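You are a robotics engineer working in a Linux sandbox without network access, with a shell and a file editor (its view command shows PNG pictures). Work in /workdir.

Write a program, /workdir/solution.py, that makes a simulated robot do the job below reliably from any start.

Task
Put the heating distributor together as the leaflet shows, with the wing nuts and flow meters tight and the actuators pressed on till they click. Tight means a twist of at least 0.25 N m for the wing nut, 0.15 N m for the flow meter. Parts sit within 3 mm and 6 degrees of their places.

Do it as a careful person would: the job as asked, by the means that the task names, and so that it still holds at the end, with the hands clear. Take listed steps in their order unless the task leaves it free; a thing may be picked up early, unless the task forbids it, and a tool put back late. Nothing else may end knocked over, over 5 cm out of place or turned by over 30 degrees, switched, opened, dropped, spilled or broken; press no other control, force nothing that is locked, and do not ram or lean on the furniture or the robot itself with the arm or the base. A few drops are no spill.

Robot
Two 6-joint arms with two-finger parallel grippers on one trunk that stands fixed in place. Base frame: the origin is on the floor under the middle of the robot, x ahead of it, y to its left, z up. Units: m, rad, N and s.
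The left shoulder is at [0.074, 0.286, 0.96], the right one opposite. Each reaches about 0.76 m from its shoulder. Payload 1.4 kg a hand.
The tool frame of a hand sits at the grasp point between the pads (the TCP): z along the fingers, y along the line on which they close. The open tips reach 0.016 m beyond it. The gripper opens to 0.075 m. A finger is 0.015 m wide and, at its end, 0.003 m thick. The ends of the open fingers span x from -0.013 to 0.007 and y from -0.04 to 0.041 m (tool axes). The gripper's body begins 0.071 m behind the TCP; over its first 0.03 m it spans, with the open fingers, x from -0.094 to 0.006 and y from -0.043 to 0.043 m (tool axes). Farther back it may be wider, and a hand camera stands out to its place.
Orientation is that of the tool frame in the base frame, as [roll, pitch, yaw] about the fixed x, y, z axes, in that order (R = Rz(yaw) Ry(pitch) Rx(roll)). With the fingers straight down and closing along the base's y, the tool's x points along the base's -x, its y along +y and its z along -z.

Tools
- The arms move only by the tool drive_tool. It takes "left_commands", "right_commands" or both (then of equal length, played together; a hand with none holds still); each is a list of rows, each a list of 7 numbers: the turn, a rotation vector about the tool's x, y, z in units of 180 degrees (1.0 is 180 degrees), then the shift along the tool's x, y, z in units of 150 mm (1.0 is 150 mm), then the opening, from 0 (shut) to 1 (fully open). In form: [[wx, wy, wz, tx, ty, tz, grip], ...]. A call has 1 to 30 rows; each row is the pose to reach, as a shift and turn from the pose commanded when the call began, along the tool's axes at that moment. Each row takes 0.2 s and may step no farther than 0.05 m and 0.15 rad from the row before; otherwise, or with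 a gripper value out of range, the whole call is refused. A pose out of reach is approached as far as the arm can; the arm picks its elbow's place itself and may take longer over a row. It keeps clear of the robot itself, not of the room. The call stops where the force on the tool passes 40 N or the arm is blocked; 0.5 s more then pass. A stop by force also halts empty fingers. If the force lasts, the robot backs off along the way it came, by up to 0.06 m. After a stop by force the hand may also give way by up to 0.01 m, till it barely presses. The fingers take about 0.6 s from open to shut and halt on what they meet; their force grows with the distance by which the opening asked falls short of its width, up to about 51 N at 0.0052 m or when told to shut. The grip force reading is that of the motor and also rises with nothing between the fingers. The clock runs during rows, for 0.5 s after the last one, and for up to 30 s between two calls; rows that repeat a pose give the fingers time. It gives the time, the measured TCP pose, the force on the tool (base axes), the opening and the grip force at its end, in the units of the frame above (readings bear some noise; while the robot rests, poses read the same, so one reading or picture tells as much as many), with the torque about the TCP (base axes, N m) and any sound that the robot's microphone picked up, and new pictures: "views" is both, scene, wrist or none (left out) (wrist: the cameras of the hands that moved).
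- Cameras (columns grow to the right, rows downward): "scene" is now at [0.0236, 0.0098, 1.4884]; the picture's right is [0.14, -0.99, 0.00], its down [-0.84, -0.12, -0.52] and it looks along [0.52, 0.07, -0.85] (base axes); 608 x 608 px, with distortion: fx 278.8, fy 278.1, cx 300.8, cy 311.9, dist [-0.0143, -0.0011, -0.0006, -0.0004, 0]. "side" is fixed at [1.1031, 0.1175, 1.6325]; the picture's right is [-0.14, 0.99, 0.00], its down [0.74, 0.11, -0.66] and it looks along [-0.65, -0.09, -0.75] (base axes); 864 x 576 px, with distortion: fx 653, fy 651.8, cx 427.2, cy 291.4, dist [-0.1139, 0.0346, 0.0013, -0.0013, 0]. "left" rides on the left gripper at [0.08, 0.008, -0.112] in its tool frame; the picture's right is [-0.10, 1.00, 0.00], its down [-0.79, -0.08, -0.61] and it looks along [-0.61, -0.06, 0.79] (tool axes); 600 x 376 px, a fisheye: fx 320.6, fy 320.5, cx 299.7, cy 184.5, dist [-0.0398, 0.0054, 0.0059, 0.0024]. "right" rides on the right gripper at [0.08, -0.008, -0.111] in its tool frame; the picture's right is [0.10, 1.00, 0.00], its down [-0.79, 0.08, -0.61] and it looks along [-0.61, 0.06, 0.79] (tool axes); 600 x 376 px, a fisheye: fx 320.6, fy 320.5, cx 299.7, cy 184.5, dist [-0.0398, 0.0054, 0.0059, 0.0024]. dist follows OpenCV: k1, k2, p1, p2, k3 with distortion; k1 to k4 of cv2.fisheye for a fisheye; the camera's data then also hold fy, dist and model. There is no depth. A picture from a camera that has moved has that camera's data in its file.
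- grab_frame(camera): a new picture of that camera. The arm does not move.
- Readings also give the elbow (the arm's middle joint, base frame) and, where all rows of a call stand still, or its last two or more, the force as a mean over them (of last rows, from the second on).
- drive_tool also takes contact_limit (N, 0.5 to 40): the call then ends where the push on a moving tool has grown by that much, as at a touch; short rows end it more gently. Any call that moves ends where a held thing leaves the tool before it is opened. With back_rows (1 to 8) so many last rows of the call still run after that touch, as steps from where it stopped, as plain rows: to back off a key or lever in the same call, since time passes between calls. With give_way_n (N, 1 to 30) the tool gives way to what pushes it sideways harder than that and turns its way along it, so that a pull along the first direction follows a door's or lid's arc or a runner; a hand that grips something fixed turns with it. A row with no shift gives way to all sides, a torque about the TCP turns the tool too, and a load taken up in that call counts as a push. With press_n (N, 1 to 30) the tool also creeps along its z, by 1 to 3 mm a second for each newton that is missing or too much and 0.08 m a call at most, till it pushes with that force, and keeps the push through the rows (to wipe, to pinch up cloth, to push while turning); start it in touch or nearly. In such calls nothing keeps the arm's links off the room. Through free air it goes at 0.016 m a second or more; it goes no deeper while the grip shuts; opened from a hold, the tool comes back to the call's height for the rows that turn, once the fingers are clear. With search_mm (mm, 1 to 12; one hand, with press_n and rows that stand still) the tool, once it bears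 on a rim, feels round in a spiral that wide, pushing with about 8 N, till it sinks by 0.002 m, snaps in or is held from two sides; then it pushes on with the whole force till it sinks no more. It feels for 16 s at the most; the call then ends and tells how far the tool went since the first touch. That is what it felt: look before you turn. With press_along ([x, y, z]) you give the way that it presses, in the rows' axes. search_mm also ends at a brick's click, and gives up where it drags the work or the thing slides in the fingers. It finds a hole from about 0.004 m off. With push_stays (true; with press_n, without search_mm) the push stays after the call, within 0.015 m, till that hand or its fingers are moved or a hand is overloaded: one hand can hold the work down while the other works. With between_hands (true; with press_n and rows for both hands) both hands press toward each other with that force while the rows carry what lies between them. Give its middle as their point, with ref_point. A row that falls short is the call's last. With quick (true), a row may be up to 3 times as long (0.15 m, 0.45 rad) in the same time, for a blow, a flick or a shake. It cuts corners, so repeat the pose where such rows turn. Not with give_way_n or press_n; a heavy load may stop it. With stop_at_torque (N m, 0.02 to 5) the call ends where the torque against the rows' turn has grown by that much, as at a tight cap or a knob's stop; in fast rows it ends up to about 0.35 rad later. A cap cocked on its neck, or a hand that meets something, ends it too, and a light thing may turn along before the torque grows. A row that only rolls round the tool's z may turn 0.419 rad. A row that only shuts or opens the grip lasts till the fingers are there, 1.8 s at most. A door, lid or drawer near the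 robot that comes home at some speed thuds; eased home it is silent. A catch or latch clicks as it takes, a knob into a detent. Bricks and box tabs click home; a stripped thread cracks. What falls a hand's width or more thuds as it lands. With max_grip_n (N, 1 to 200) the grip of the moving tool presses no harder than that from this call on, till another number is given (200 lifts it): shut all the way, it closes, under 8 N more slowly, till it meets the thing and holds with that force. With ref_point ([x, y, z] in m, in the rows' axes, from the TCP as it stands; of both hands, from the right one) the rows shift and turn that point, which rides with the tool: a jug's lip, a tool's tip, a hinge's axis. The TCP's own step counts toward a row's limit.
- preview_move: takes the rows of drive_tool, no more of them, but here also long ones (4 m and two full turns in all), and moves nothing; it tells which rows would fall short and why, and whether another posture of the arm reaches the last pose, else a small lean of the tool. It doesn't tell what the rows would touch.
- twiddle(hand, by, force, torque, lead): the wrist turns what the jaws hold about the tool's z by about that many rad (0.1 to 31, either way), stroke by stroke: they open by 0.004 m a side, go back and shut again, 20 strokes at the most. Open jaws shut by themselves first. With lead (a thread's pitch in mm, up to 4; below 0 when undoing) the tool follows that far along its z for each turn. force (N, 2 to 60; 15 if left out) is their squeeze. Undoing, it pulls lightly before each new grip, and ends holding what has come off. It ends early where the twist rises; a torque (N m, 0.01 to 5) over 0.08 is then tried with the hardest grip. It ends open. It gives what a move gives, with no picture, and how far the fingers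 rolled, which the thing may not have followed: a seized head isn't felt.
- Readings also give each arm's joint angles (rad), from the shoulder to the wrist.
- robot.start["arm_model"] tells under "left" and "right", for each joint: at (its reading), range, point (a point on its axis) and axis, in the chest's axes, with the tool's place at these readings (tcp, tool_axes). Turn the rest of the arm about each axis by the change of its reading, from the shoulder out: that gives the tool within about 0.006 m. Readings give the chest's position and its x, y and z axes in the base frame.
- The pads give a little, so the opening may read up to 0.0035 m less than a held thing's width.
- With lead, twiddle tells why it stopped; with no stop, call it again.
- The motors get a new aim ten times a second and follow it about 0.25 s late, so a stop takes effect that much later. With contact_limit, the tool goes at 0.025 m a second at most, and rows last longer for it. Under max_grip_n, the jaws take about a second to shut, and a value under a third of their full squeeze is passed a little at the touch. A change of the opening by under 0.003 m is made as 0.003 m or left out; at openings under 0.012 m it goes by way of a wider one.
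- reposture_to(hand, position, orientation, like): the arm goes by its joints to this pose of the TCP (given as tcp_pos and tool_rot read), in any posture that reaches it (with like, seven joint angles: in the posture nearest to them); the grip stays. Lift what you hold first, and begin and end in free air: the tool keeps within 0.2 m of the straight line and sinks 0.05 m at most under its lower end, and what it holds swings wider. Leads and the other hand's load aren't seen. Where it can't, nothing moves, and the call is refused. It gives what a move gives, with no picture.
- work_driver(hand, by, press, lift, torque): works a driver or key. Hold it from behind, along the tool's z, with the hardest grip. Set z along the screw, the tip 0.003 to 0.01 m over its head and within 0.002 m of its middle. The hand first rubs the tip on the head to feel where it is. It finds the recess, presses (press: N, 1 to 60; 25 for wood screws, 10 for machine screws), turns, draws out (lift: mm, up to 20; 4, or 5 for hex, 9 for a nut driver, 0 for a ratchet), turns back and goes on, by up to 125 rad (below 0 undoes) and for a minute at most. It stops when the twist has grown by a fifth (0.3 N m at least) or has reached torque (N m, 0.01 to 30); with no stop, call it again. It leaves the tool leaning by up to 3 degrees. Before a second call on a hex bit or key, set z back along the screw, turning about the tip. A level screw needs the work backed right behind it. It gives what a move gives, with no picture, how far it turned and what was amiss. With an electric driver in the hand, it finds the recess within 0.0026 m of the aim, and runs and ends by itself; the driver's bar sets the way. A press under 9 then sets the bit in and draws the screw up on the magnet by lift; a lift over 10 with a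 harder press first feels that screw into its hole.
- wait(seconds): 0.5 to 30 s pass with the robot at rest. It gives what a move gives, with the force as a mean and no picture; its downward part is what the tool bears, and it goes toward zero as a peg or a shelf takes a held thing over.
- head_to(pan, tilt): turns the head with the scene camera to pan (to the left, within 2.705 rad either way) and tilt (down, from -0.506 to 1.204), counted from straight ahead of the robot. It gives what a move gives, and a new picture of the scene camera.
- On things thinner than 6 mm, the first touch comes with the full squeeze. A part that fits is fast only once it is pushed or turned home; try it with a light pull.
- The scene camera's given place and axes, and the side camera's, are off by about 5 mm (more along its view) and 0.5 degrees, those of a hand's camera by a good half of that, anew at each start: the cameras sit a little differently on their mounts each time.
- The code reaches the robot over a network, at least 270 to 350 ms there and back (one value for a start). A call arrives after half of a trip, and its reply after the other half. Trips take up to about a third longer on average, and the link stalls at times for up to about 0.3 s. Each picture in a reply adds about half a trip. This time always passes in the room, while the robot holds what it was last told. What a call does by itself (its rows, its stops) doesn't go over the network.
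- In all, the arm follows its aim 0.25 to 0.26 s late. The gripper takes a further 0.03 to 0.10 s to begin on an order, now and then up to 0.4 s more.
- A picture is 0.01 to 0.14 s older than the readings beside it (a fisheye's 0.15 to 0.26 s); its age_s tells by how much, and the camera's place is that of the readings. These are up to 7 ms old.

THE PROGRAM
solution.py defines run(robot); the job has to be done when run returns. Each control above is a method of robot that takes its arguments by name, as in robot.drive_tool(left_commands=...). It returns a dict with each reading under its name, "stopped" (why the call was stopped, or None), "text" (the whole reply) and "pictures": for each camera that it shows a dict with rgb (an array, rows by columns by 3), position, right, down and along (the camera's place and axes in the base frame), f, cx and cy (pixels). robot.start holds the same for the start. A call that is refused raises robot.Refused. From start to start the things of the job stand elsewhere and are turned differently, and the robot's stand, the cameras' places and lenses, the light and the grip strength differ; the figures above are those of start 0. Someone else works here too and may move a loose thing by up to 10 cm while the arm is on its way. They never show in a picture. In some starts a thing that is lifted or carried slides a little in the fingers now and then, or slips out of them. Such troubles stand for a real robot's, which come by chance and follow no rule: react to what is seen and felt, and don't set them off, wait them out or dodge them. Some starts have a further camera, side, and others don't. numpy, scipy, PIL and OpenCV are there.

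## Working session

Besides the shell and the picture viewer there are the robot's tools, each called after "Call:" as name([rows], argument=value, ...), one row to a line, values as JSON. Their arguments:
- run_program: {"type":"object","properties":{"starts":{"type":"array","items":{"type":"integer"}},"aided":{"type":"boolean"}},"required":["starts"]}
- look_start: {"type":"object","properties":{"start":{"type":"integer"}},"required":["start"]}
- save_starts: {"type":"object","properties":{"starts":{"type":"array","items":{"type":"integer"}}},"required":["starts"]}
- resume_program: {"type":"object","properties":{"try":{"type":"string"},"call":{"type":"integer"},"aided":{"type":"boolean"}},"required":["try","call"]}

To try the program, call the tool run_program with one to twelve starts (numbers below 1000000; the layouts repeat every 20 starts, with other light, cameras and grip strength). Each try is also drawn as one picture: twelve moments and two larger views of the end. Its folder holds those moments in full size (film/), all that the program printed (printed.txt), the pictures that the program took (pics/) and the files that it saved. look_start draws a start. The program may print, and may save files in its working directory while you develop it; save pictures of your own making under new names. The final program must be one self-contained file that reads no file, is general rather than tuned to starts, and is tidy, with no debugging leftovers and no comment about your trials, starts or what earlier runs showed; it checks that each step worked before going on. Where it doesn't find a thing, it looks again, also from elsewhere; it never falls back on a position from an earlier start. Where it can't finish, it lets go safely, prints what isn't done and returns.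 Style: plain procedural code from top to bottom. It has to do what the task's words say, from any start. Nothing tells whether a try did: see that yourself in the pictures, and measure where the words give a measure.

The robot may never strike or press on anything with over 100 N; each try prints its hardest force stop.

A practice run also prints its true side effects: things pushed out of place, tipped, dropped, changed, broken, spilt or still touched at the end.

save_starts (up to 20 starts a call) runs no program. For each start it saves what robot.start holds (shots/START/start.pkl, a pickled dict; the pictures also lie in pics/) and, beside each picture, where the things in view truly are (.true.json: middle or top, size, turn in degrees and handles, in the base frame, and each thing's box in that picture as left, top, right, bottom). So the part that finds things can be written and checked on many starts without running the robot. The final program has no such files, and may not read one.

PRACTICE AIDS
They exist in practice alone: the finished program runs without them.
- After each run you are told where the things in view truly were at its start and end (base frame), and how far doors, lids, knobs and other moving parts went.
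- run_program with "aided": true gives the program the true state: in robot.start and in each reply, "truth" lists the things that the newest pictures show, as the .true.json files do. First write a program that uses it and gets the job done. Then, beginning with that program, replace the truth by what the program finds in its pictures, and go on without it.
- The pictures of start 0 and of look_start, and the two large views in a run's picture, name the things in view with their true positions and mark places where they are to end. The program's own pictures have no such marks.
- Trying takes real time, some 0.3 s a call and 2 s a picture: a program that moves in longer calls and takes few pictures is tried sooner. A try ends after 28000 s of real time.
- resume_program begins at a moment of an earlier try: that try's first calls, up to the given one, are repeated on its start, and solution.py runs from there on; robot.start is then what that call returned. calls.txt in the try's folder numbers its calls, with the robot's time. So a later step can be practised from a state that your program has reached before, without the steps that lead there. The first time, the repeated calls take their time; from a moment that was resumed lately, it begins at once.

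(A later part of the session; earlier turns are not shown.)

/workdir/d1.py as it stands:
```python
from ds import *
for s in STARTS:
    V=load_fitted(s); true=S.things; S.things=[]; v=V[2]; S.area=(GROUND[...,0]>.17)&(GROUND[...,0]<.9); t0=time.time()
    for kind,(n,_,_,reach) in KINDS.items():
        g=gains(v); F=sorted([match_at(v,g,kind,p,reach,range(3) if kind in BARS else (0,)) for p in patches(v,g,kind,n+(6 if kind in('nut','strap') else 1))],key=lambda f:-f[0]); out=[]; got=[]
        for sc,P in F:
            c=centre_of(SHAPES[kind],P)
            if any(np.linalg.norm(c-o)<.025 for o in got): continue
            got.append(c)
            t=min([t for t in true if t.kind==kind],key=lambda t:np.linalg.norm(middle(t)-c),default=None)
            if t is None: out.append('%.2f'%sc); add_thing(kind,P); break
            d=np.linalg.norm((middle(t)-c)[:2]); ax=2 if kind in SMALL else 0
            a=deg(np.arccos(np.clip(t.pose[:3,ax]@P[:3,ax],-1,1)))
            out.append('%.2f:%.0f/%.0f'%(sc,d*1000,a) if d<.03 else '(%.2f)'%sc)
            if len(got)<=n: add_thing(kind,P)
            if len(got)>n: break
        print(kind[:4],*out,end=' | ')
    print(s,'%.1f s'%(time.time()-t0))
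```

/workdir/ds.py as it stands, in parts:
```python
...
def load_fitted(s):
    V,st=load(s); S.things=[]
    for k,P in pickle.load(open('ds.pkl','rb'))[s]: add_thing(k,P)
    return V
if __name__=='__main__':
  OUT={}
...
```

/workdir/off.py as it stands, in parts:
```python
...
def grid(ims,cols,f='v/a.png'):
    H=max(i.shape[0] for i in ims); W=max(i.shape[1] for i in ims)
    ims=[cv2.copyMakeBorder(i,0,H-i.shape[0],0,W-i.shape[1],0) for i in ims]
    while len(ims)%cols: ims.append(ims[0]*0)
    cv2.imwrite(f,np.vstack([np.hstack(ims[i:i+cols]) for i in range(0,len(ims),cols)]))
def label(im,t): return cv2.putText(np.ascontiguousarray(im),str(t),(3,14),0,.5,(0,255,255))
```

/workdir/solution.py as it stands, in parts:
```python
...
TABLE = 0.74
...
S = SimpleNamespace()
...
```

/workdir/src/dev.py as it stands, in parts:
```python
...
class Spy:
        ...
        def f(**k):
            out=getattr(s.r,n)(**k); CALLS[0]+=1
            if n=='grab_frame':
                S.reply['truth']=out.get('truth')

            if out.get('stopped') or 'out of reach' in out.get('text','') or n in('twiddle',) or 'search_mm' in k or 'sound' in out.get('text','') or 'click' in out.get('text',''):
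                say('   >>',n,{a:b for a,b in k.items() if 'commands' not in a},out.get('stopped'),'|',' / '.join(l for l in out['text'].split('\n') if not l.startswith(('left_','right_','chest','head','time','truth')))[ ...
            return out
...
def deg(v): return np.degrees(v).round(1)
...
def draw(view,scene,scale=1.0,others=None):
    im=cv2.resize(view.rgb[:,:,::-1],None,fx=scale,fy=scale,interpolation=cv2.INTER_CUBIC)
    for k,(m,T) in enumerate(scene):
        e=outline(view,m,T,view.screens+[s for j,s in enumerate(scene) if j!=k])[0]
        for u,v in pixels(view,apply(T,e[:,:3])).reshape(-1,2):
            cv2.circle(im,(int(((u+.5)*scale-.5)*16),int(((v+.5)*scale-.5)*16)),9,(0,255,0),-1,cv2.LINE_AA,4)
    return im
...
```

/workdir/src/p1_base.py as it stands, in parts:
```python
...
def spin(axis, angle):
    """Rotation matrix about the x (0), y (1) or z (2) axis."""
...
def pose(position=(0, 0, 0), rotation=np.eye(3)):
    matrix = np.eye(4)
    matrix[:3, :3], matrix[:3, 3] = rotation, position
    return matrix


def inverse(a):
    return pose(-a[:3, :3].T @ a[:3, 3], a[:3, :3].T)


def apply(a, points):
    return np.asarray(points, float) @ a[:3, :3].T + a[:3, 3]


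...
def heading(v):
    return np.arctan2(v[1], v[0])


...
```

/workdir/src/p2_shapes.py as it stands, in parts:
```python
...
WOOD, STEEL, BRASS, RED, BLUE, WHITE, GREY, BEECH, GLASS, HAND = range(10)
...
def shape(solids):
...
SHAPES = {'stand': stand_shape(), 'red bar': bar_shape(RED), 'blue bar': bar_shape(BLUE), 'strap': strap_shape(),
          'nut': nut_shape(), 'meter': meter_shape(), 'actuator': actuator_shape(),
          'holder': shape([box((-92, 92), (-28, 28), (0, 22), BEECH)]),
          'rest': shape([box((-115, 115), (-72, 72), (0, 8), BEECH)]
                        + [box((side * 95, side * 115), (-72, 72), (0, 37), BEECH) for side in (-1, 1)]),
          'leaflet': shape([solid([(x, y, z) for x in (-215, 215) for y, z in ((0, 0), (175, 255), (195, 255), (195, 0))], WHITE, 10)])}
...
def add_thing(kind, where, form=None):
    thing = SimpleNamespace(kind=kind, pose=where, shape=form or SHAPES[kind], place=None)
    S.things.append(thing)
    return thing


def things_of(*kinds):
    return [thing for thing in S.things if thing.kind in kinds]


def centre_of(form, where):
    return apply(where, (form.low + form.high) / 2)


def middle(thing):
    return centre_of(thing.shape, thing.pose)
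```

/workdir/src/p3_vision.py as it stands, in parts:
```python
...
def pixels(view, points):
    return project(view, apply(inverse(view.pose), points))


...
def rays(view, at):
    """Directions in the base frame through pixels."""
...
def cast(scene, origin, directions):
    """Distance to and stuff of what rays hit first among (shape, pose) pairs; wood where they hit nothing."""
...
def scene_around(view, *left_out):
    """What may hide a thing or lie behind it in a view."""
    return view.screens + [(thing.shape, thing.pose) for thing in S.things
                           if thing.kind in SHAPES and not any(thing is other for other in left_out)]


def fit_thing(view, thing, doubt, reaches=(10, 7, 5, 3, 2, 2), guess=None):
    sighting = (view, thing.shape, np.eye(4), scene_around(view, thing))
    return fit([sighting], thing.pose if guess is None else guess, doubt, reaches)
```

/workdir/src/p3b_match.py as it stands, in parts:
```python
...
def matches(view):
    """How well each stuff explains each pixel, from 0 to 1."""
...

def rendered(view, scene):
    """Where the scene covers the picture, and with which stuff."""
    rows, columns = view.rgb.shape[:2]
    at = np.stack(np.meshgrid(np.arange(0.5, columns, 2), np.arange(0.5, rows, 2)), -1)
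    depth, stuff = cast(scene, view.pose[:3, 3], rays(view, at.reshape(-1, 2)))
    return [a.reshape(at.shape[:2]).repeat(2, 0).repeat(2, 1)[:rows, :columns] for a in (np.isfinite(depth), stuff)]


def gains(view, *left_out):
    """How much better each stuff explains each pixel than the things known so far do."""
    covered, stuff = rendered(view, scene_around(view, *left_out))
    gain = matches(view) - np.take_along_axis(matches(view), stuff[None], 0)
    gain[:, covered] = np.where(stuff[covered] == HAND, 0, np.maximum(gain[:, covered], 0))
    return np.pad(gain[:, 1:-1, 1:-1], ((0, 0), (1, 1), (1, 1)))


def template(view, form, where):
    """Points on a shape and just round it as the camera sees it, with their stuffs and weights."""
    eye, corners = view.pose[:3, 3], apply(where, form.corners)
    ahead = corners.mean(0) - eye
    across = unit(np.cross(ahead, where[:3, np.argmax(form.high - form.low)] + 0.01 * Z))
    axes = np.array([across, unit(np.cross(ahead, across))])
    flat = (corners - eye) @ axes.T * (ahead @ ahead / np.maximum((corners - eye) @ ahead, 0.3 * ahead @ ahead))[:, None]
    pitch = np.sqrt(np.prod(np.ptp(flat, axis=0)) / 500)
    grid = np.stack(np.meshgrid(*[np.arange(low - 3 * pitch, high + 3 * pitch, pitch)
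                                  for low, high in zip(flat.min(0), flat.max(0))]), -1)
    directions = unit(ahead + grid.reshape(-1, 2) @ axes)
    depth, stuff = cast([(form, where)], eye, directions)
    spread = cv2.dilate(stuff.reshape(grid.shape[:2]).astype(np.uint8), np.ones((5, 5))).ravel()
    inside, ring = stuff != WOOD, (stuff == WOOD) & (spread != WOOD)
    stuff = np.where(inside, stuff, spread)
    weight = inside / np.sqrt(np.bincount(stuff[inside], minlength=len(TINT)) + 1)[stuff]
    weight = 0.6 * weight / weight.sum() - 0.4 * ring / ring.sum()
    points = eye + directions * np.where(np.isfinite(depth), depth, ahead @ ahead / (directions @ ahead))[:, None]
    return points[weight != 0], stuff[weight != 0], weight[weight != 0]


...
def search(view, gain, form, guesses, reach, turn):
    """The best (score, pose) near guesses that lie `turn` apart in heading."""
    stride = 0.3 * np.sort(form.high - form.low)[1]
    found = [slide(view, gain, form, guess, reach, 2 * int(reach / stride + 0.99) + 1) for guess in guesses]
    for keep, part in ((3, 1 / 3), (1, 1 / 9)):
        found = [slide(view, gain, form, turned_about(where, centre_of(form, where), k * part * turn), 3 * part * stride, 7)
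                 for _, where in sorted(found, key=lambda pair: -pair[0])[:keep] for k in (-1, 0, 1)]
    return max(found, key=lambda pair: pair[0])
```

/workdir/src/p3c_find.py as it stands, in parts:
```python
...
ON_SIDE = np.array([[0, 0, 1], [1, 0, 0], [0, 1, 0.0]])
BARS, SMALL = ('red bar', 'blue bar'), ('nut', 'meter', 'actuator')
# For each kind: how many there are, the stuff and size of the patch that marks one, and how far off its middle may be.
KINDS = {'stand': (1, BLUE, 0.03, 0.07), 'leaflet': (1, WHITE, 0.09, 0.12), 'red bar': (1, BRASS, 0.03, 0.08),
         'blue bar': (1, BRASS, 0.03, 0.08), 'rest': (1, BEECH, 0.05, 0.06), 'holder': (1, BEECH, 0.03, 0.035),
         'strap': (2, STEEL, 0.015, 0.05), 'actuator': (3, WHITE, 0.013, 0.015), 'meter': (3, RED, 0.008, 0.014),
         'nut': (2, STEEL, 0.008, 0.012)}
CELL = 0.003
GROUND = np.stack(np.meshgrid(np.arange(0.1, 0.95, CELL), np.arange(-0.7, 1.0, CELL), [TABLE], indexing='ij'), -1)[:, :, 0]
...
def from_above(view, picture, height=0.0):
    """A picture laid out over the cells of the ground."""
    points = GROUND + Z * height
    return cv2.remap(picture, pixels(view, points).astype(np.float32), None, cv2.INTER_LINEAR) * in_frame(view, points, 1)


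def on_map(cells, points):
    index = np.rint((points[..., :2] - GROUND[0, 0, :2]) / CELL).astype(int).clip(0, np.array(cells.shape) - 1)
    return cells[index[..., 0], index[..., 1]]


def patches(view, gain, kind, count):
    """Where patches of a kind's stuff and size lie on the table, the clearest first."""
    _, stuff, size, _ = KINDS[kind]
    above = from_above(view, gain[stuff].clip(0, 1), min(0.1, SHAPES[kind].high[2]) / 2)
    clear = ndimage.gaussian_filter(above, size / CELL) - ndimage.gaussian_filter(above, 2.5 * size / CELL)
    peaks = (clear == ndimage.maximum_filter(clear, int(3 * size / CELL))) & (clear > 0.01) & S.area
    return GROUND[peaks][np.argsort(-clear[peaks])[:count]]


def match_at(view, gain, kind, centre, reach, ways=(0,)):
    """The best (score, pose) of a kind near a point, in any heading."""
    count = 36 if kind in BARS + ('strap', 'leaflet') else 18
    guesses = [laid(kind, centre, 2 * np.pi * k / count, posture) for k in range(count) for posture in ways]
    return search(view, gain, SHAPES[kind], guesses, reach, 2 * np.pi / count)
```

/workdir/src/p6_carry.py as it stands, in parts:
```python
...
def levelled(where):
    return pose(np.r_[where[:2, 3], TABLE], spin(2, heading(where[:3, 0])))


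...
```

```bash
cd /workdir; python3 - <<'EOF'
p='/workdir/src/p3b_match.py'; s=open(p).read()
a=s.index("def rendered"); b=s.index("def gains")
s=s[:a]+'''def rendered(view, scene):
    """Where the scene or the grey floor covers the picture, and with which stuff."""
    rows, columns = view.rgb.shape[:2]
    at = np.stack(np.meshgrid(np.arange(0.5, columns, 2), np.arange(0.5, rows, 2)), -1)
    eye, directions = view.pose[:3, 3], rays(view, at.reshape(-1, 2))
    depth, stuff = cast(scene, eye, directions)
    floor = np.isinf(depth) & (on_map(S.table, eye + directions * (TABLE - eye[2]) / np.minimum(directions[:, 2:], -1e-3)) <= 0)
    layers = np.isfinite(depth) | floor, np.where(floor, STEEL, stuff)
    return [layer.reshape(at.shape[:2]).repeat(2, 0).repeat(2, 1)[:rows, :columns] for layer in layers]


'''+s[b:]
open(p,'w').write(s)
p='/workdir/src/p3c_find.py'; s=open(p).read()
s=s.replace("gain[stuff].clip(0, 1), min","gain[stuff].clip(0, 1) ** 3, min").replace("& S.area","& (S.table > 0)").replace("(clear > 0.01)","(clear > 0.003)")
s=s.replace('''def patches(''','''def opened(cells, size):
    return ndimage.maximum_filter(ndimage.minimum_filter(cells, round(size / CELL)), round(size / CELL))


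def map_table(view):
    """Note for each cell of the ground how far inside the table's edge it lies."""
    wood = from_above(view, matches(view)[WOOD]) > 0.5
    wood = opened(~opened(~wood, 0.009), 0.033)
    hull = cv2.convexHull(cv2.findNonZero(np.uint8(wood & (GROUND[..., 0] < 0.85))))
    S.table = CELL * ndimage.distance_transform_edt(cv2.fillConvexPoly(np.zeros(wood.shape, np.uint8), hull, 1))


def patches(''')
open(p,'w').write(s)
EOF
sed -i 's/S.area=[^;]*;/map_table(v);/' d1.py; python3 d1.py; cat > t.py <<'EOF'
from ds import *
ims=[]
for s in STARTS[:9]:
    V=load_fitted(s); v=V[2]; map_table(v)
    im=np.stack([from_above(v,v.rgb[:,:,k].copy()) for k in(2,1,0)],-1).astype(np.uint8); im[(S.table>0)&(S.table<.004)]=(0,255,0)
    ims.append(label(im[::-1,::-1][:,40:540],s))
grid(ims,3)
EOF
python3 t.py
```

```text
stan 0.79:3/1 | leaf 0.56 | red  (0.42) (0.21) | blue 0.56:10/1 (0.20) | rest (0.28) (0.11) | hold 0.38 | stra 0.80:6/171 0.78:2/7 (0.35) | actu 0.77:9/4 0.73:12/13 0.71:3/3 (0.40) | mete 0.69:5/2 0.59:4/3 0.50:2/3 (0.36) | nut 0.65:4/13 (0.46) (0.36) | 100 4.3 s
stan 0.75:5/1 (0.16) | leaf 0.52 | red  0.49:2/0 (0.45) | blue 0.53:2/1 (0.20) | rest (0.29) (0.11) | hold 0.43 | stra 0.86:1/172 0.78:3/5 (0.36) | actu 0.63:2/20 0.55:5/5 0.52:5/2 (0.38) | mete 0.63:4/4 0.58:4/7 0.57:2/2 (0.28) | nut 0.61:5/1 (0.40) (0.29) | 102 4.4 s
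stan 0.69:4/2 (0.05) | leaf 0.49 | red  0.48:14/1 (0.17) | blue (0.22) (0.15) | rest (0.24) (0.09) | hold 0.42 | stra 0.87:10/178 0.56:11/173 (0.34) | actu 0.73:7/7 0.71:15/1 0.69:11/3 (0.40) | mete 0.67:8/2 0.64:14/2 0.64:14/8 (0.15) | nut (0.49) (0.49) (0.48) | 104 4.5 s
stan 0.73:19/2 (0.25) | leaf 0.45 | red  (0.35) (0.23) | blue 0.27:11/0 (0.22) | rest (0.22) (0.13) | hold 0.38 | stra 0.71:12/6 0.69:16/7 (0.53) | actu 0.68:17/1 0.65:20/1 0.62:18/15 (0.42) | mete 0.69:15/2 0.47:20/4 (0.37) 0.36:13/10 | nut (0.53) (0.51) (0.51) | 107 4.6 s
stan 0.80:9/1 (0.28) | leaf 0.49 | red  (0.19) (0.12) | blue (0.18) (0.09) | rest (0.31) (0.12) | hold 0.36 | stra 0.74:9/174 0.69:7/6 (0.44) | actu 0.80:5/2 0.70:11/7 0.50:9/6 (0.27) | mete 0.64:4/4 0.53:10/1 0.46:7/5 (0.39) | nut (0.54) (0.51) (0.42) | 108 4.5 s
stan 0.76:9/0 (0.11) | leaf 0.56 | red  (0.31) (0.18) | blue (0.30) (0.18) | rest (0.19) (0.19) | hold 0.36 | stra 0.65:6/160 (0.52) (0.51) | actu 0.61:2/13 0.61:12/18 0.52:6/4 (0.45) | mete 0.54:15/8 0.53:11/8 0.47:10/9 (0.37) | nut (0.49) (0.45) (0.43) | 110 4.7 s
stan 0.74:2/3 (0.32) | leaf 0.57 | red  0.39:4/1 (0.26) | blue (0.30) (0.27) | rest (0.31) (0.10) | hold 0.41 | stra 0.72:3/173 0.68:8/174 (0.63) | actu 0.67:2/7 0.62:5/7 0.58:2/6 (0.45) | mete 0.59:1/2 0.53:7/2 0.41:5/3 (0.30) | nut (0.42) (0.41) (0.41) | 112 4.6 s
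stan 0.74:2/0 (0.10) | leaf 0.55 | red  (0.20) (0.16) | blue (0.28) (0.15) | rest (0.28) (0.14) | hold 0.43 | stra 0.76:2/170 0.73:3/174 (0.38) | actu 0.77:2/4 0.76:5/4 0.73:2/10 (0.41) | mete 0.64:2/2 0.56:2/6 (0.39) 0.39:3/2 | nut (0.46) (0.44) (0.36) | 115 4.1 s
stan 0.66:11/0 (0.20) | leaf 0.45 | red  (0.43) (0.23) | blue (0.42) (0.17) | rest (0.20) (0.14) | hold 0.29 | stra 0.75:8/8 0.62:7/9 (0.51) | actu 0.73:9/86 0.54:12/2 0.49:10/0 (0.40) | mete 0.61:8/89 0.55:12/3 0.48:4/1 (0.36) | nut (0.46) 0.43:13/1 (0.38) | 116 4.4 s
stan 0.75:13/1 | leaf 0.47 | red  (0.37) 0.26:10/6 | blue (0.26) (0.10) | rest (0.32) (0.12) | hold 0.44 | stra 0.80:8/11 0.79:4/7 (0.35) | actu 0.79:7/2 0.78:8/0 0.69:11/2 (0.40) | mete 0.65:7/4 0.55:11/2 0.55:17/5 (0.32) | nut (0.46) (0.34) (0.34) | 119 4.4 s
```

View /workdir/v/a.png

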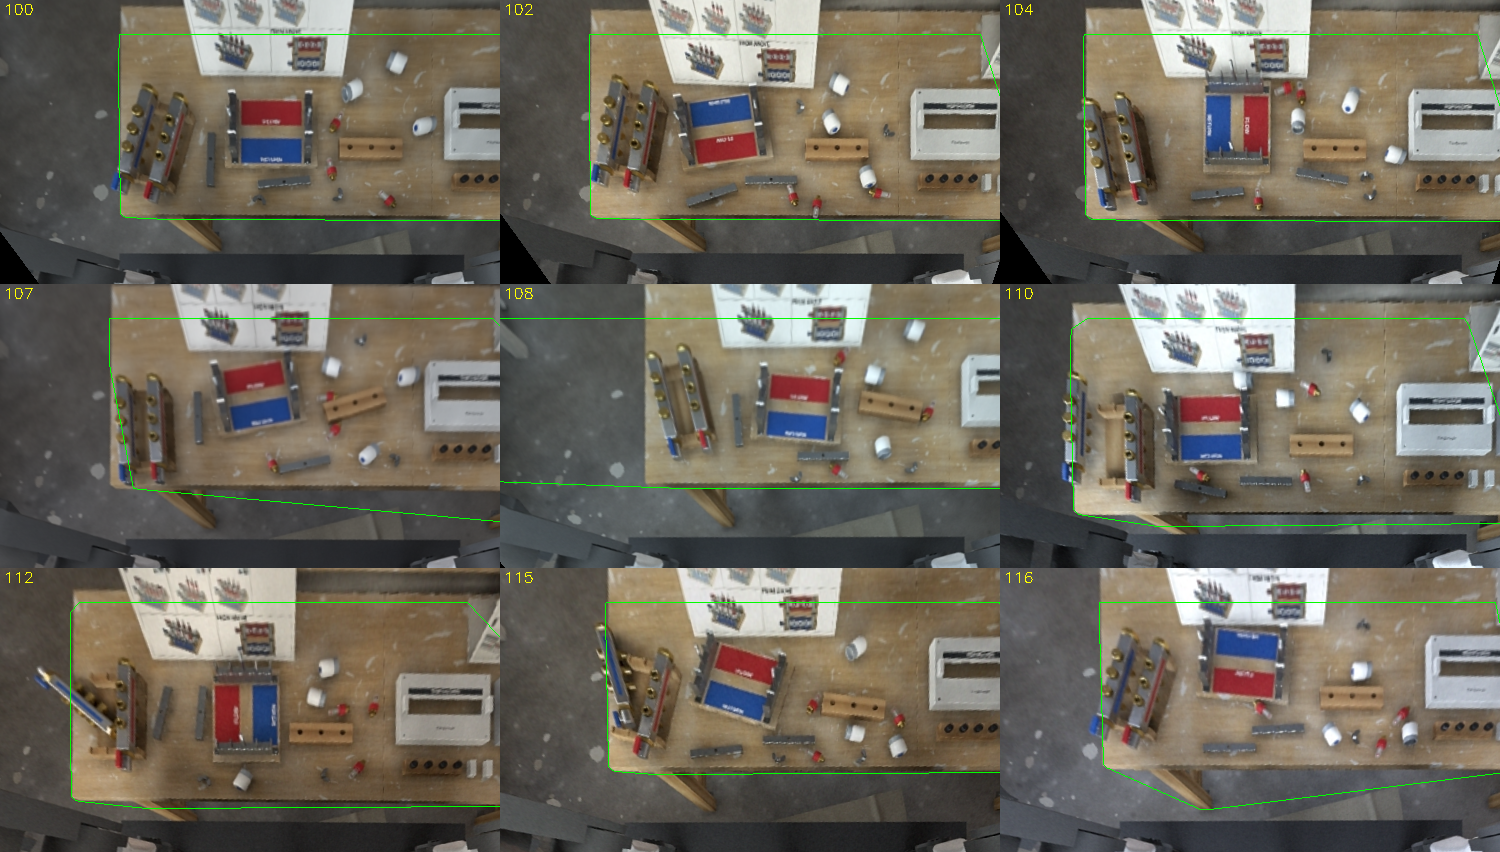

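```bash
cd /workdir; python3 - <<'EOF'
p='/workdir/src/p3c_find.py'; s=open(p).read()
a=s.index("def map_table"); b=s.index("def patches")
s=s[:a]+'''def map_table(view):
    """Note for each cell of the ground how far inside the table's front and left edges it lies."""
    wood = from_above(view, matches(view)[WOOD])

    def edge(direction, cells):
        depth = GROUND @ direction
        index = ((depth[cells] - depth[cells].min()) / CELL).astype(int)
        rise = ndimage.gaussian_filter1d(np.bincount(index, wood[cells]), 2, order=1, mode='nearest')
        return rise.max(), depth - depth[cells].min() - CELL * (rise.argmax() + 0.5), direction

    near = np.linalg.norm(GROUND[..., :2] - [0.3, 0], axis=-1) < 0.6
    _, behind, ahead = max((edge(spin(2, turn)[:, 0], near & (GROUND[..., 0] < 0.6)) for turn in np.arange(-0.3, 0.31, 0.01)),
                           key=lambda found: found[0])
    beside = edge(np.cross(ahead, Z), (behind > 0) & (behind < 0.55) & (GROUND[..., 1] > 0))[1]
    S.table = np.minimum(behind - 0.01, beside)


'''+s[b:]
s=s.replace("(1, BRASS, 0.03, 0.08)","(1, BRASS, 0.05, 0.12)")
s=s.replace("count = 36 if kind in BARS + ('strap', 'leaflet') else 18","count = 64 if kind in BARS else 18 if kind in SMALL else 32")
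s=s.replace("& (S.table > 0)","& (S.table > -size) & (GROUND[..., 0] < 0.88)")
open(p,'w').write(s)
p='/workdir/src/p3b_match.py'; s=open(p).read()
s=s.replace("3 * part * stride, 7)","4 * part * stride, 9)")
open(p,'w').write(s)
EOF
cat > d1.py <<'EOF'
from ds import *
def rate(kind,sc,P,true):
    c=centre_of(SHAPES[kind],P); t=min([t for t in true if t.kind==kind],key=lambda t:np.linalg.norm(middle(t)-c),default=None)
    if t is None: return '%.2f'%sc
    d=np.linalg.norm((middle(t)-c)[:2]); ax=2 if kind in SMALL else 0
    a=deg((heading(t.pose[:3,ax])-heading(P[:3,ax])+np.pi)%(2*np.pi)-np.pi)
    if kind in('strap','rest'): a=(a+90)%180-90
    return '%.2f:%.0f/%.0f'%(sc,d*1000,a) if d<.03 else '(%.2f)'%sc
if __name__=='__main__':
 ims=[]
 for s in STARTS:
    V=load_fitted(s); true=S.things; S.things=[]; v=V[2]; map_table(v); t0=time.time()
    for kinds in(['stand'],['leaflet'],BARS,['rest'],['holder'],['strap'],['actuator'],['meter'],['nut']):
        n=sum(KINDS[k][0] for k in kinds); g=gains(v)
        F=sorted([(*match_at(v,g,k,p,KINDS[k][3],range(3) if k in BARS else (0,)),k) for k in kinds for p in patches(v,g,k,KINDS[k][0]+(6 if k in('nut','strap') else 1))],key=lambda f:-f[0]); out=[]; got=[]
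        for sc,P,k in F:
            c=centre_of(SHAPES[k],P)
            if any(np.linalg.norm(c-o)<.025 for o in got): continue
            got.append(c); out.append((k[0] if k in BARS else '')+rate(k,sc,P,true))
            if len(things_of(k))<KINDS[k][0]: add_thing(k,P)
            if len(got)>n: break
        print(kinds[0][:4],*out,end=' | ')
    print(s,'%.1f s'%(time.time()-t0))
    im=draw(v,[(t.shape,t.pose) for t in S.things],1.4); 
    for u in pixels(v,GROUND[(S.table>0)&(S.table<.003)])*1.4: cv2.circle(im,tuple(u.astype(int)),0,(0,255,255))
    ims.append(label(im[230:590,90:740],s))
 grid(ims[3:9],2)
EOF
python3 d1.py
```

```text
stan 0.79:4/0 | leaf 0.37 | red  b0.56:11/1 b(0.13) r(0.13) | rest (0.27) (0.11) | hold 0.36 0.29 | stra 0.79:6/0 0.78:2/0 (0.34) | actu 0.77:9/3 0.73:12/-13 0.72:3/5 (0.42) | mete 0.69:5/0 0.59:4/-3 0.50:2/-3 (0.36) | nut (0.55) (0.53) (0.50) | 100 4.6 s
stan 0.75:2/-0 (0.17) | leaf 0.43 0.37 | red  b0.54:2/-1 r(0.20) | rest (0.35) (0.10) | hold 0.43 0.32 | stra 0.87:1/0 0.78:3/0 (0.39) | actu 0.63:2/20 (0.45) (0.43) (0.38) | mete 0.58:4/-6 0.54:2/-2 0.46:6/-5 (0.41) | nut 0.61:5/0 (0.53) (0.53) | 102 4.6 s
stan 0.69:4/2 (0.17) | leaf 0.43 0.37 | red  r0.48:14/-0 b0.35:10/2 r(0.20) | rest (0.28) (0.12) | hold 0.42 0.33 | stra 0.87:11/-0 0.75:11/1 (0.41) | actu 0.71:15/-0 0.69:11/-1 0.56:7/-7 (0.41) | mete 0.67:8/-2 0.64:14/-0 0.63:14/8 (0.16) | nut (0.41) (0.38) (0.28) | 104 4.6 s
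stan 0.73:19/-2 (0.24) | leaf 0.37 0.34 | red  r0.38:14/1 b0.35:11/3 r(0.14) | rest (0.22) (0.11) | hold 0.38 0.38 | stra 0.71:12/3 0.69:16/1 (0.33) | actu 0.68:17/1 0.62:18/-15 0.59:22/8 (0.41) | mete 0.69:15/2 0.48:20/-2 0.38:13/-8 (0.13) | nut 0.47:27/2 (0.40) (0.31) | 107 4.6 s
stan 0.77:9/-4 (0.08) | leaf 0.31 | red  b0.40:11/-0 b(0.15) | rest (0.31) (0.14) | hold 0.34 0.19 | stra 0.74:8/0 0.69:7/1 (0.35) | actu 0.80:5/-2 0.72:9/-4 0.50:8/-6 (0.40) | mete 0.64:4/-1 0.52:10/-1 0.47:7/-3 (0.39) | nut 0.60:3/8 (0.54) (0.42) | 108 4.5 s
stan (0.29) (0.23) | leaf 0.49 0.36 | red  r(0.23) b(0.14) | rest (0.20) (0.20) | hold 0.51 0.36 | stra (0.33) (0.31) (0.31) | actu 0.61:12/18 0.61:2/13 (0.45) (0.43) | mete 0.47:10/-1 0.40:15/-0 (0.26) | nut 0.45:11/-3 (0.34) (0.33) | 110 4.8 s
stan 0.73:2/3 (0.30) | leaf 0.47 0.36 | red  r0.39:4/1 b(0.32) r(0.26) | rest (0.32) (0.20) | hold 0.41 0.30 | stra 0.72:3/1 0.68:7/-1 (0.40) | actu 0.67:2/-6 0.62:5/-7 0.59:2/6 (0.41) | mete 0.59:1/-0 0.53:7/-2 0.41:5/0 (0.29) | nut (0.39) (0.34) (0.33) | 112 4.6 s
stan 0.74:2/-1 (0.10) | leaf 0.36 0.29 | red  r0.42:5/-0 r(0.16) | rest (0.29) (0.16) | hold 0.43 0.31 | stra 0.77:2/1 0.73:3/-0 (0.42) | actu 0.77:2/-4 0.76:5/4 0.73:2/-10 (0.46) | mete 0.64:2/2 0.56:2/6 0.36:5/-7 (0.21) | nut (0.41) (0.39) (0.32) | 115 4.5 s
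stan 0.66:11/-1 (0.14) | leaf 0.36 0.35 | red  r0.52:16/-1 r(0.17) | rest (0.19) (0.14) | hold 0.29 0.21 | stra 0.75:9/0 0.61:7/-0 (0.40) | actu 0.73:9/86 0.54:12/-1 0.51:10/7 (0.40) | mete 0.61:8/-89 0.55:12/-3 0.48:4/-1 (0.13) | nut (0.48) 0.43:13/-1 (0.43) | 116 4.5 s
stan 0.78:11/0 | leaf 0.33 | red  b0.51:9/-4 r0.40:5/0 | rest (0.32) (0.12) | hold 0.44 0.36 | stra 0.80:8/0 0.79:4/1 (0.38) | actu 0.79:7/-2 0.78:8/-0 0.69:11/-1 (0.41) | mete 0.65:7/-3 0.58:17/-2 0.53:11/-2 (0.17) | nut (0.44) (0.40) (0.37) | 119 4.7 s
```

View /workdir/v/a.png

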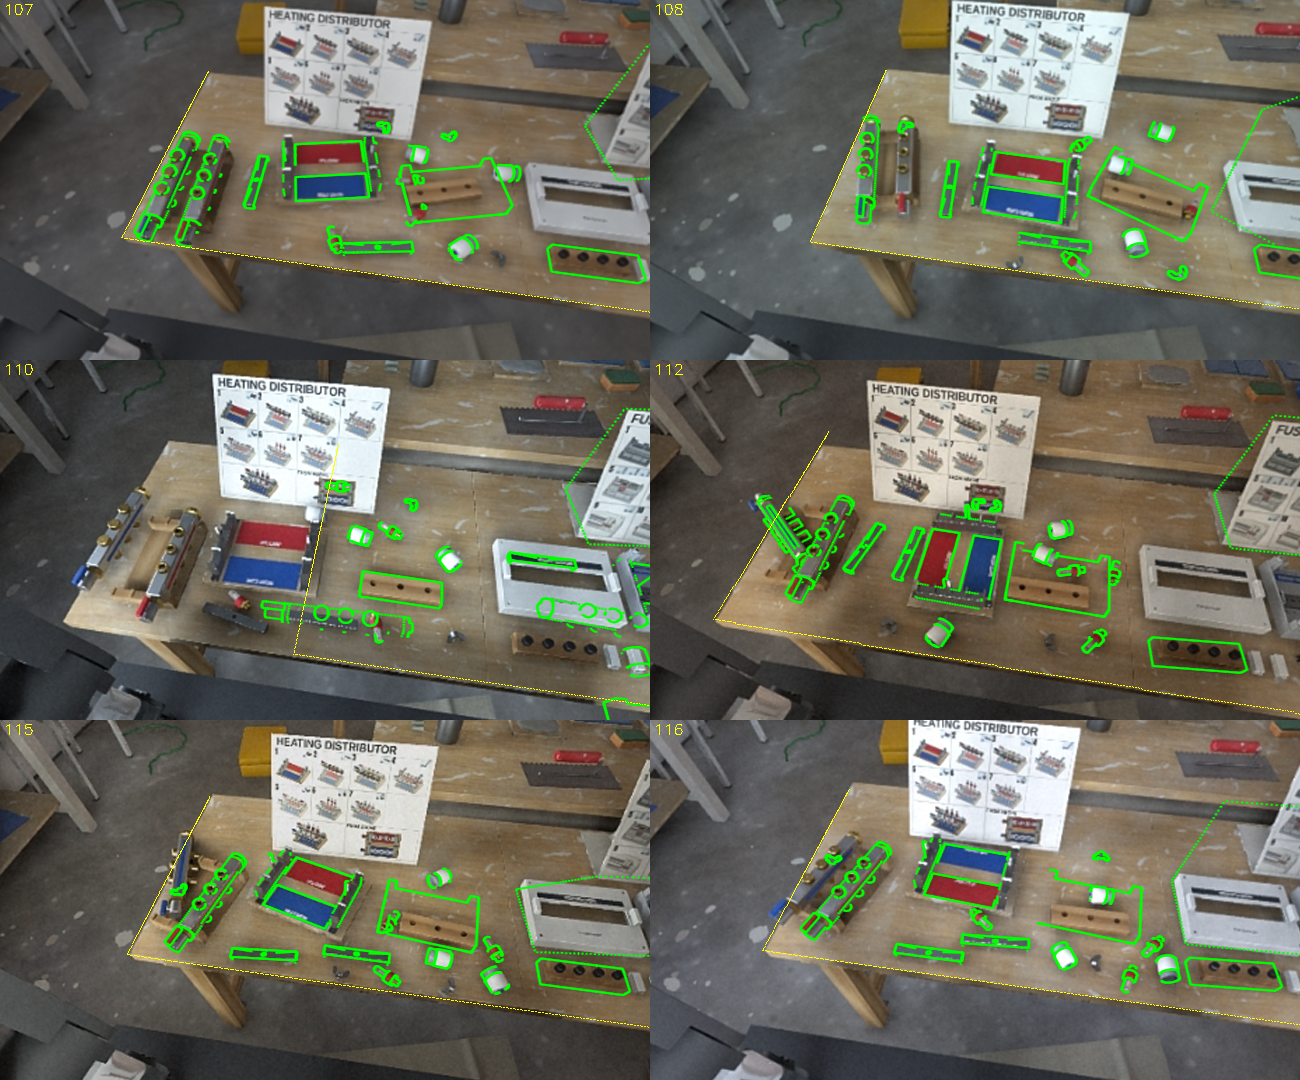

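```bash
cd /workdir; python3 - <<'EOF'
p='/workdir/src/p3b_match.py'; s=open(p).read()
a=s.index("def rendered"); b=s.index("def template")
s=s[:a]+'''def gains(view, *left_out):
    """How much better each stuff explains each pixel than the table, the floor and the known things do."""
    rows, columns = view.rgb.shape[:2]
    at = np.stack(np.meshgrid(np.arange(1, columns + 2, 3), np.arange(1, rows + 2, 3)), -1)
    eye, directions = view.pose[:3, 3], rays(view, at.reshape(-1, 2))
    depth, stuff = cast(scene_around(view, *left_out), eye, directions)
    ground = eye + directions * (TABLE - eye[2]) / np.minimum(directions[:, 2:], -1e-3)
    stuff[np.isinf(depth) & (on_map(S.table, ground) < -0.01)] = STEEL
    stuff = stuff.reshape(at.shape[:2]).repeat(3, 0).repeat(3, 1)[:rows, :columns]
    match = matches(view)
    gain = match - np.max([match[k] * cv2.dilate(np.uint8(stuff == k), np.ones((3, 3))) for k in np.unique(stuff)], 0)
    gain = np.where(stuff == WOOD, gain, gain.clip(0) * (stuff != HAND))
    return np.pad(gain[:, 1:-1, 1:-1], ((0, 0), (1, 1), (1, 1)))


'''+s[b:]
open(p,'w').write(s)
p='/workdir/src/p3c_find.py'; s=open(p).read()
a=s.index("def map_table"); b=s.index("def match_at")
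s=s[:a]+'''def map_table(view):
    """Note for each cell of the ground how far inside the table's front and left edges it lies."""
    wood = from_above(view, matches(view)[WOOD])

    def profile(direction, cells):
        depth = GROUND @ direction - (GROUND[cells] @ direction).min()
        return depth, np.bincount((depth[cells] / CELL).astype(int), wood[cells] - 0.12)

    def rise(turn):
        return ndimage.gaussian_filter1d(profile(spin(2, turn)[:, 0], near)[1], 2, order=1, mode='nearest')

    near = (np.linalg.norm(GROUND[..., :2] - [0.3, 0], axis=-1) < 0.6) & (GROUND[..., 0] < 0.6)
    turn = max(np.arange(-0.3, 0.31, 0.01), key=lambda angle: rise(angle).max())
    behind = profile(spin(2, turn)[:, 0], near)[0] - CELL * rise(turn).argmax() - 0.011
    along, amount = profile(spin(2, turn)[:, 1], (behind > 0) & (behind < 0.55))
    S.table = np.minimum(behind, CELL * np.cumsum(amount).argmax() - along)


def patches(view, gain, kind, count):
    """Where patches of a kind's stuff and size lie on the table within the arms' work, the clearest first."""
    _, stuff, size, _ = KINDS[kind]
    above = from_above(view, gain[stuff].clip(0, 1) ** 3, min(0.1, SHAPES[kind].high[2]) / 2)
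    clear = ndimage.gaussian_filter(above, size / CELL) - ndimage.gaussian_filter(above, 2.5 * size / CELL)
    peaks = (clear == ndimage.maximum_filter(clear, int(3 * size / CELL))) & (clear > 0.003) & (S.table > -size)
    spots = GROUND[peaks][np.argsort(-clear[peaks])]
    spots = spots[spots[:, 0] < (0.95 if kind == 'leaflet' else 0.88)]
    for stand in things_of('stand'):
        spots = spots[np.abs(spots[:, 1] - stand.pose[1, 3]) < {'leaflet': 0.3, 'holder': 0.45}.get(kind, 0.62)]
    for leaflet in things_of('leaflet'):
        inside = apply(inverse(leaflet.pose), spots)
        spots = spots[(np.abs(inside[:, 0]) > 0.22) | (inside[:, 1] < 0.005)]
    return spots[:count]


'''+s[b:]
s+='''

def candidates(view, kind, count, ways=(0,), left_out=()):
    """Distinct (score, pose) pairs of a kind in a picture, the best first."""
    gain, kept = gains(view, *left_out), []
    found = [match_at(view, gain, kind, spot, KINDS[kind][3], ways) for spot in patches(view, gain, kind, count)]
    for score, where in sorted(found, key=lambda pair: -pair[0]):
        if all(np.linalg.norm(centre_of(SHAPES[kind], where) - centre_of(SHAPES[kind], other)) > 0.02 for _, other in kept):
            kept.append((score, where))
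    return kept
'''
open(p,'w').write(s)
EOF
cat > d1.py <<'EOF'
from ds import *
def rate(kind,sc,P,true):
    c=centre_of(SHAPES[kind],P); t=min([t for t in true if t.kind==kind],key=lambda t:np.linalg.norm(middle(t)-c),default=None)
    if t is None: return '%.2f'%sc
    d=np.linalg.norm((middle(t)-c)[:2]); ax=2 if kind in SMALL else 0
    a=deg((heading(t.pose[:3,ax])-heading(P[:3,ax])+np.pi)%(2*np.pi)-np.pi)
    if kind in('strap','rest'): a=(a+90)%180-90
    return '%.2f:%.0f/%.0f'%(sc,d*1000,a) if d<.03 else '(%.2f)'%sc
if __name__=='__main__':
 ims=[]
 for s in STARTS:
    V=load_fitted(s); true=S.things; S.things=[]; v=V[2]; map_table(v); t0=time.time()
    for kind in('stand','leaflet'):
        C=candidates(v,kind,3); t=add_thing(kind,C[0][1]); print(kind[:4],*[rate(kind,*c,true) for c in C[:2]],end=' | ')
        if kind=='stand':
            f=fit_thing(v,t,(.005,.005,1e-4,1e-4,1e-4,.05),(3,2,2)); t.pose=f.pose; print(rate(kind,f.share,f.pose,true),end=' | ')
            d=things_of('stand')[0].pose@inverse([t for t in true if t.kind=='stand'][0].pose); v.pose=inverse(d)@v.pose; t.pose=inverse(d)@t.pose
    for _ in range(2):
        C=sorted([(*c,k) for k in BARS if not things_of(k) for c in candidates(v,k,3,range(3))],key=lambda c:-c[0]); add_thing(C[0][2],C[0][1]); print(*[c[2][0]+rate(c[2],*c[:2],true) for c in C[:2]],end=' | ')
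    G=[levelled(b.pose)@pose((0,y,0)) for b in things_of(*BARS) for y in(-.044,.044)]
    c=search(v,gains(v),SHAPES['rest'],G,.01,.1); add_thing('rest',c[1]); print('rest',rate('rest',*c,true),end=' | ')
    for kind in('holder','strap','actuator','meter','nut'):
        n=KINDS[kind][0]; C=candidates(v,kind,n+5); print(kind[:4],*[rate(kind,*c,true) for c in C[:n+1+(kind=='nut')]],end=' | ')
        for c in C[:n]: add_thing(kind,c[1])
    print(s,'%.1f s'%(time.time()-t0))
    im=draw(v,[(t.shape,t.pose) for t in S.things],1.4); 
    for u in pixels(v,GROUND[(S.table>0)&(S.table<.003)])*1.4: cv2.circle(im,tuple(u.astype(int)),0,(0,255,255))
    ims.append(label(im[230:590,90:740],s))
 grid(ims[3:9],2)
EOF
python3 d1.py
```

```text
stan 0.79:4/0 (0.18) | 0.94:2/0 | leaf 0.75 | b0.57:9/-0 r(0.50) | r0.58:9/-1 r(0.14) | rest 0.19:1/-1 | hold 0.62 0.18 | stra 0.80:4/-1 0.78:1/0 (0.34) | actu 0.76:5/1 0.73:10/-13 0.71:1/3 (0.45) | mete 0.70:2/1 0.70:2/-4 0.65:1/-1 (0.17) | nut 0.64:1/-12 0.57:1/13 (0.38) (0.35) | 100 5.8 s
stan 0.75:2/-0 (0.22) | 0.90:2/0 | leaf 0.57 | b0.54:4/-1 r0.48:4/0 | r0.51:3/-0 r(0.21) | rest 0.24:2/-4 | hold 0.56 0.19 | stra 0.86:2/0 0.78:1/0 (0.34) | actu 0.80:5/-0 0.74:3/-0 0.64:1/18 (0.46) | mete 0.66:6/2 0.58:4/0 0.58:4/-4 (0.22) | nut 0.61:4/7 (0.36) (0.33) (0.31) | 102 6.1 s
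stan 0.69:4/2 (0.17) | 0.85:9/-0 | leaf 0.69 | r0.47:7/-1 b0.38:12/2 | b0.45:13/1 b(0.22) | rest 0.26:3/-0 | hold 0.58 0.17 | stra 0.87:2/-0 0.74:4/-0 (0.35) | actu 0.77:2/-7 0.71:7/-0 0.68:4/-1 (0.45) | mete 0.67:2/-2 0.65:7/-0 0.64:7/8 (0.21) | nut 0.63:5/6 0.60:4/7 (0.44) (0.37) | 104 6.3 s
stan 0.73:19/-2 (0.24) | 0.67:18/-1 | leaf 0.66 | r0.41:10/2 b0.37:18/3 | b0.38:18/1 b(0.18) | rest 0.26:5/0 | hold 0.58 0.20 | stra 0.71:6/3 0.70:10/2 (0.48) | actu 0.71:13/1 0.68:11/1 0.63:6/7 (0.45) | mete 0.67:4/2 0.57:9/-2 0.44:9/9 (0.18) | nut (0.42) (0.41) (0.40) (0.40) | 107 6.4 s
stan 0.77:9/-4 (0.14) | 0.81:9/-0 | leaf 0.69 | b0.40:5/-0 r(0.36) | r(0.21) r(0.18) | rest 0.20:1/-1 | hold 0.61 0.18 | stra 0.74:6/2 0.68:3/1 (0.33) | actu 0.80:8/-4 0.73:2/-4 0.66:8/-6 (0.40) | mete 0.67:9/-3 0.64:5/-1 0.53:5/-1 (0.34) | nut 0.60:11/5 0.58:5/1 (0.46) (0.32) | 108 6.3 s
stan 0.75:9/-0 (0.29) | 0.87:11/0 | leaf 0.71 | r0.47:8/0 b0.36:6/1 | b0.36:6/1 b(0.25) | rest 0.30:6/-1 | hold 0.51 0.18 | stra 0.72:3/-0 0.65:6/-0 (0.42) | actu 0.61:8/13 0.61:2/18 0.47:6/-4 (0.43) | mete 0.54:5/-0 0.53:1/-8 0.46:2/1 (0.21) | nut 0.58:4/-3 0.45:1/-9 (0.44) (0.40) | 110 6.5 s
stan 0.73:2/3 (0.30) | 0.89:3/0 | leaf 0.56 | r0.37:1/1 b0.31:16/0 | b0.32:14/0 b(0.21) | rest 0.37:4/-1 | hold 0.14 0.09 | stra 0.70:2/-0 0.68:5/-2 (0.34) | actu 0.68:5/-6 (0.43) (0.38) (0.36) | mete (0.25) (0.23) (0.19) (0.16) | nut 0.63:2/2 (0.33) (0.30) (0.30) | 112 5.1 s
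stan 0.74:2/-1 (0.34) | 0.87:5/0 | leaf 0.77 | r0.44:4/-0 b(0.31) | b0.33:17/5 b(0.20) | rest 0.25:12/2 | hold 0.55 0.16 | stra 0.77:2/1 0.72:1/-0 (0.41) | actu 0.77:3/-6 0.76:3/4 0.74:5/3 (0.48) | mete 0.64:5/2 0.56:5/6 0.50:3/2 (0.17) | nut 0.52:6/1 (0.35) (0.34) (0.33) | 115 6.4 s
stan 0.66:11/-1 (0.23) | 0.86:10/-0 | leaf 0.64 | r0.50:7/0 b(0.41) | b0.56:6/-0 b(0.20) | rest (0.12) | hold 0.47 0.18 | stra 0.76:1/0 0.61:4/1 (0.32) | actu 0.73:7/86 0.68:5/-6 0.54:3/-6 (0.47) | mete 0.61:7/-89 0.56:2/-1 0.54:4/1 (0.23) | nut 0.43:2/-3 (0.42) (0.42) (0.37) | 116 6.6 s
stan 0.78:11/0 (0.17) | 0.90:7/0 | leaf 0.71 | b0.52:6/-4 r(0.43) | r0.35:1/2 r(0.22) | rest 0.32:4/-0 | hold 0.61 0.17 | stra 0.81:3/-1 0.79:6/1 (0.36) | actu 0.80:5/-4 0.79:4/2 0.69:8/-6 (0.45) | mete 0.65:2/-3 0.61:4/-2 0.55:9/-2 (0.20) | nut 0.58:6/1 (0.40) (0.34) (0.30) | 119 6.9 s
```

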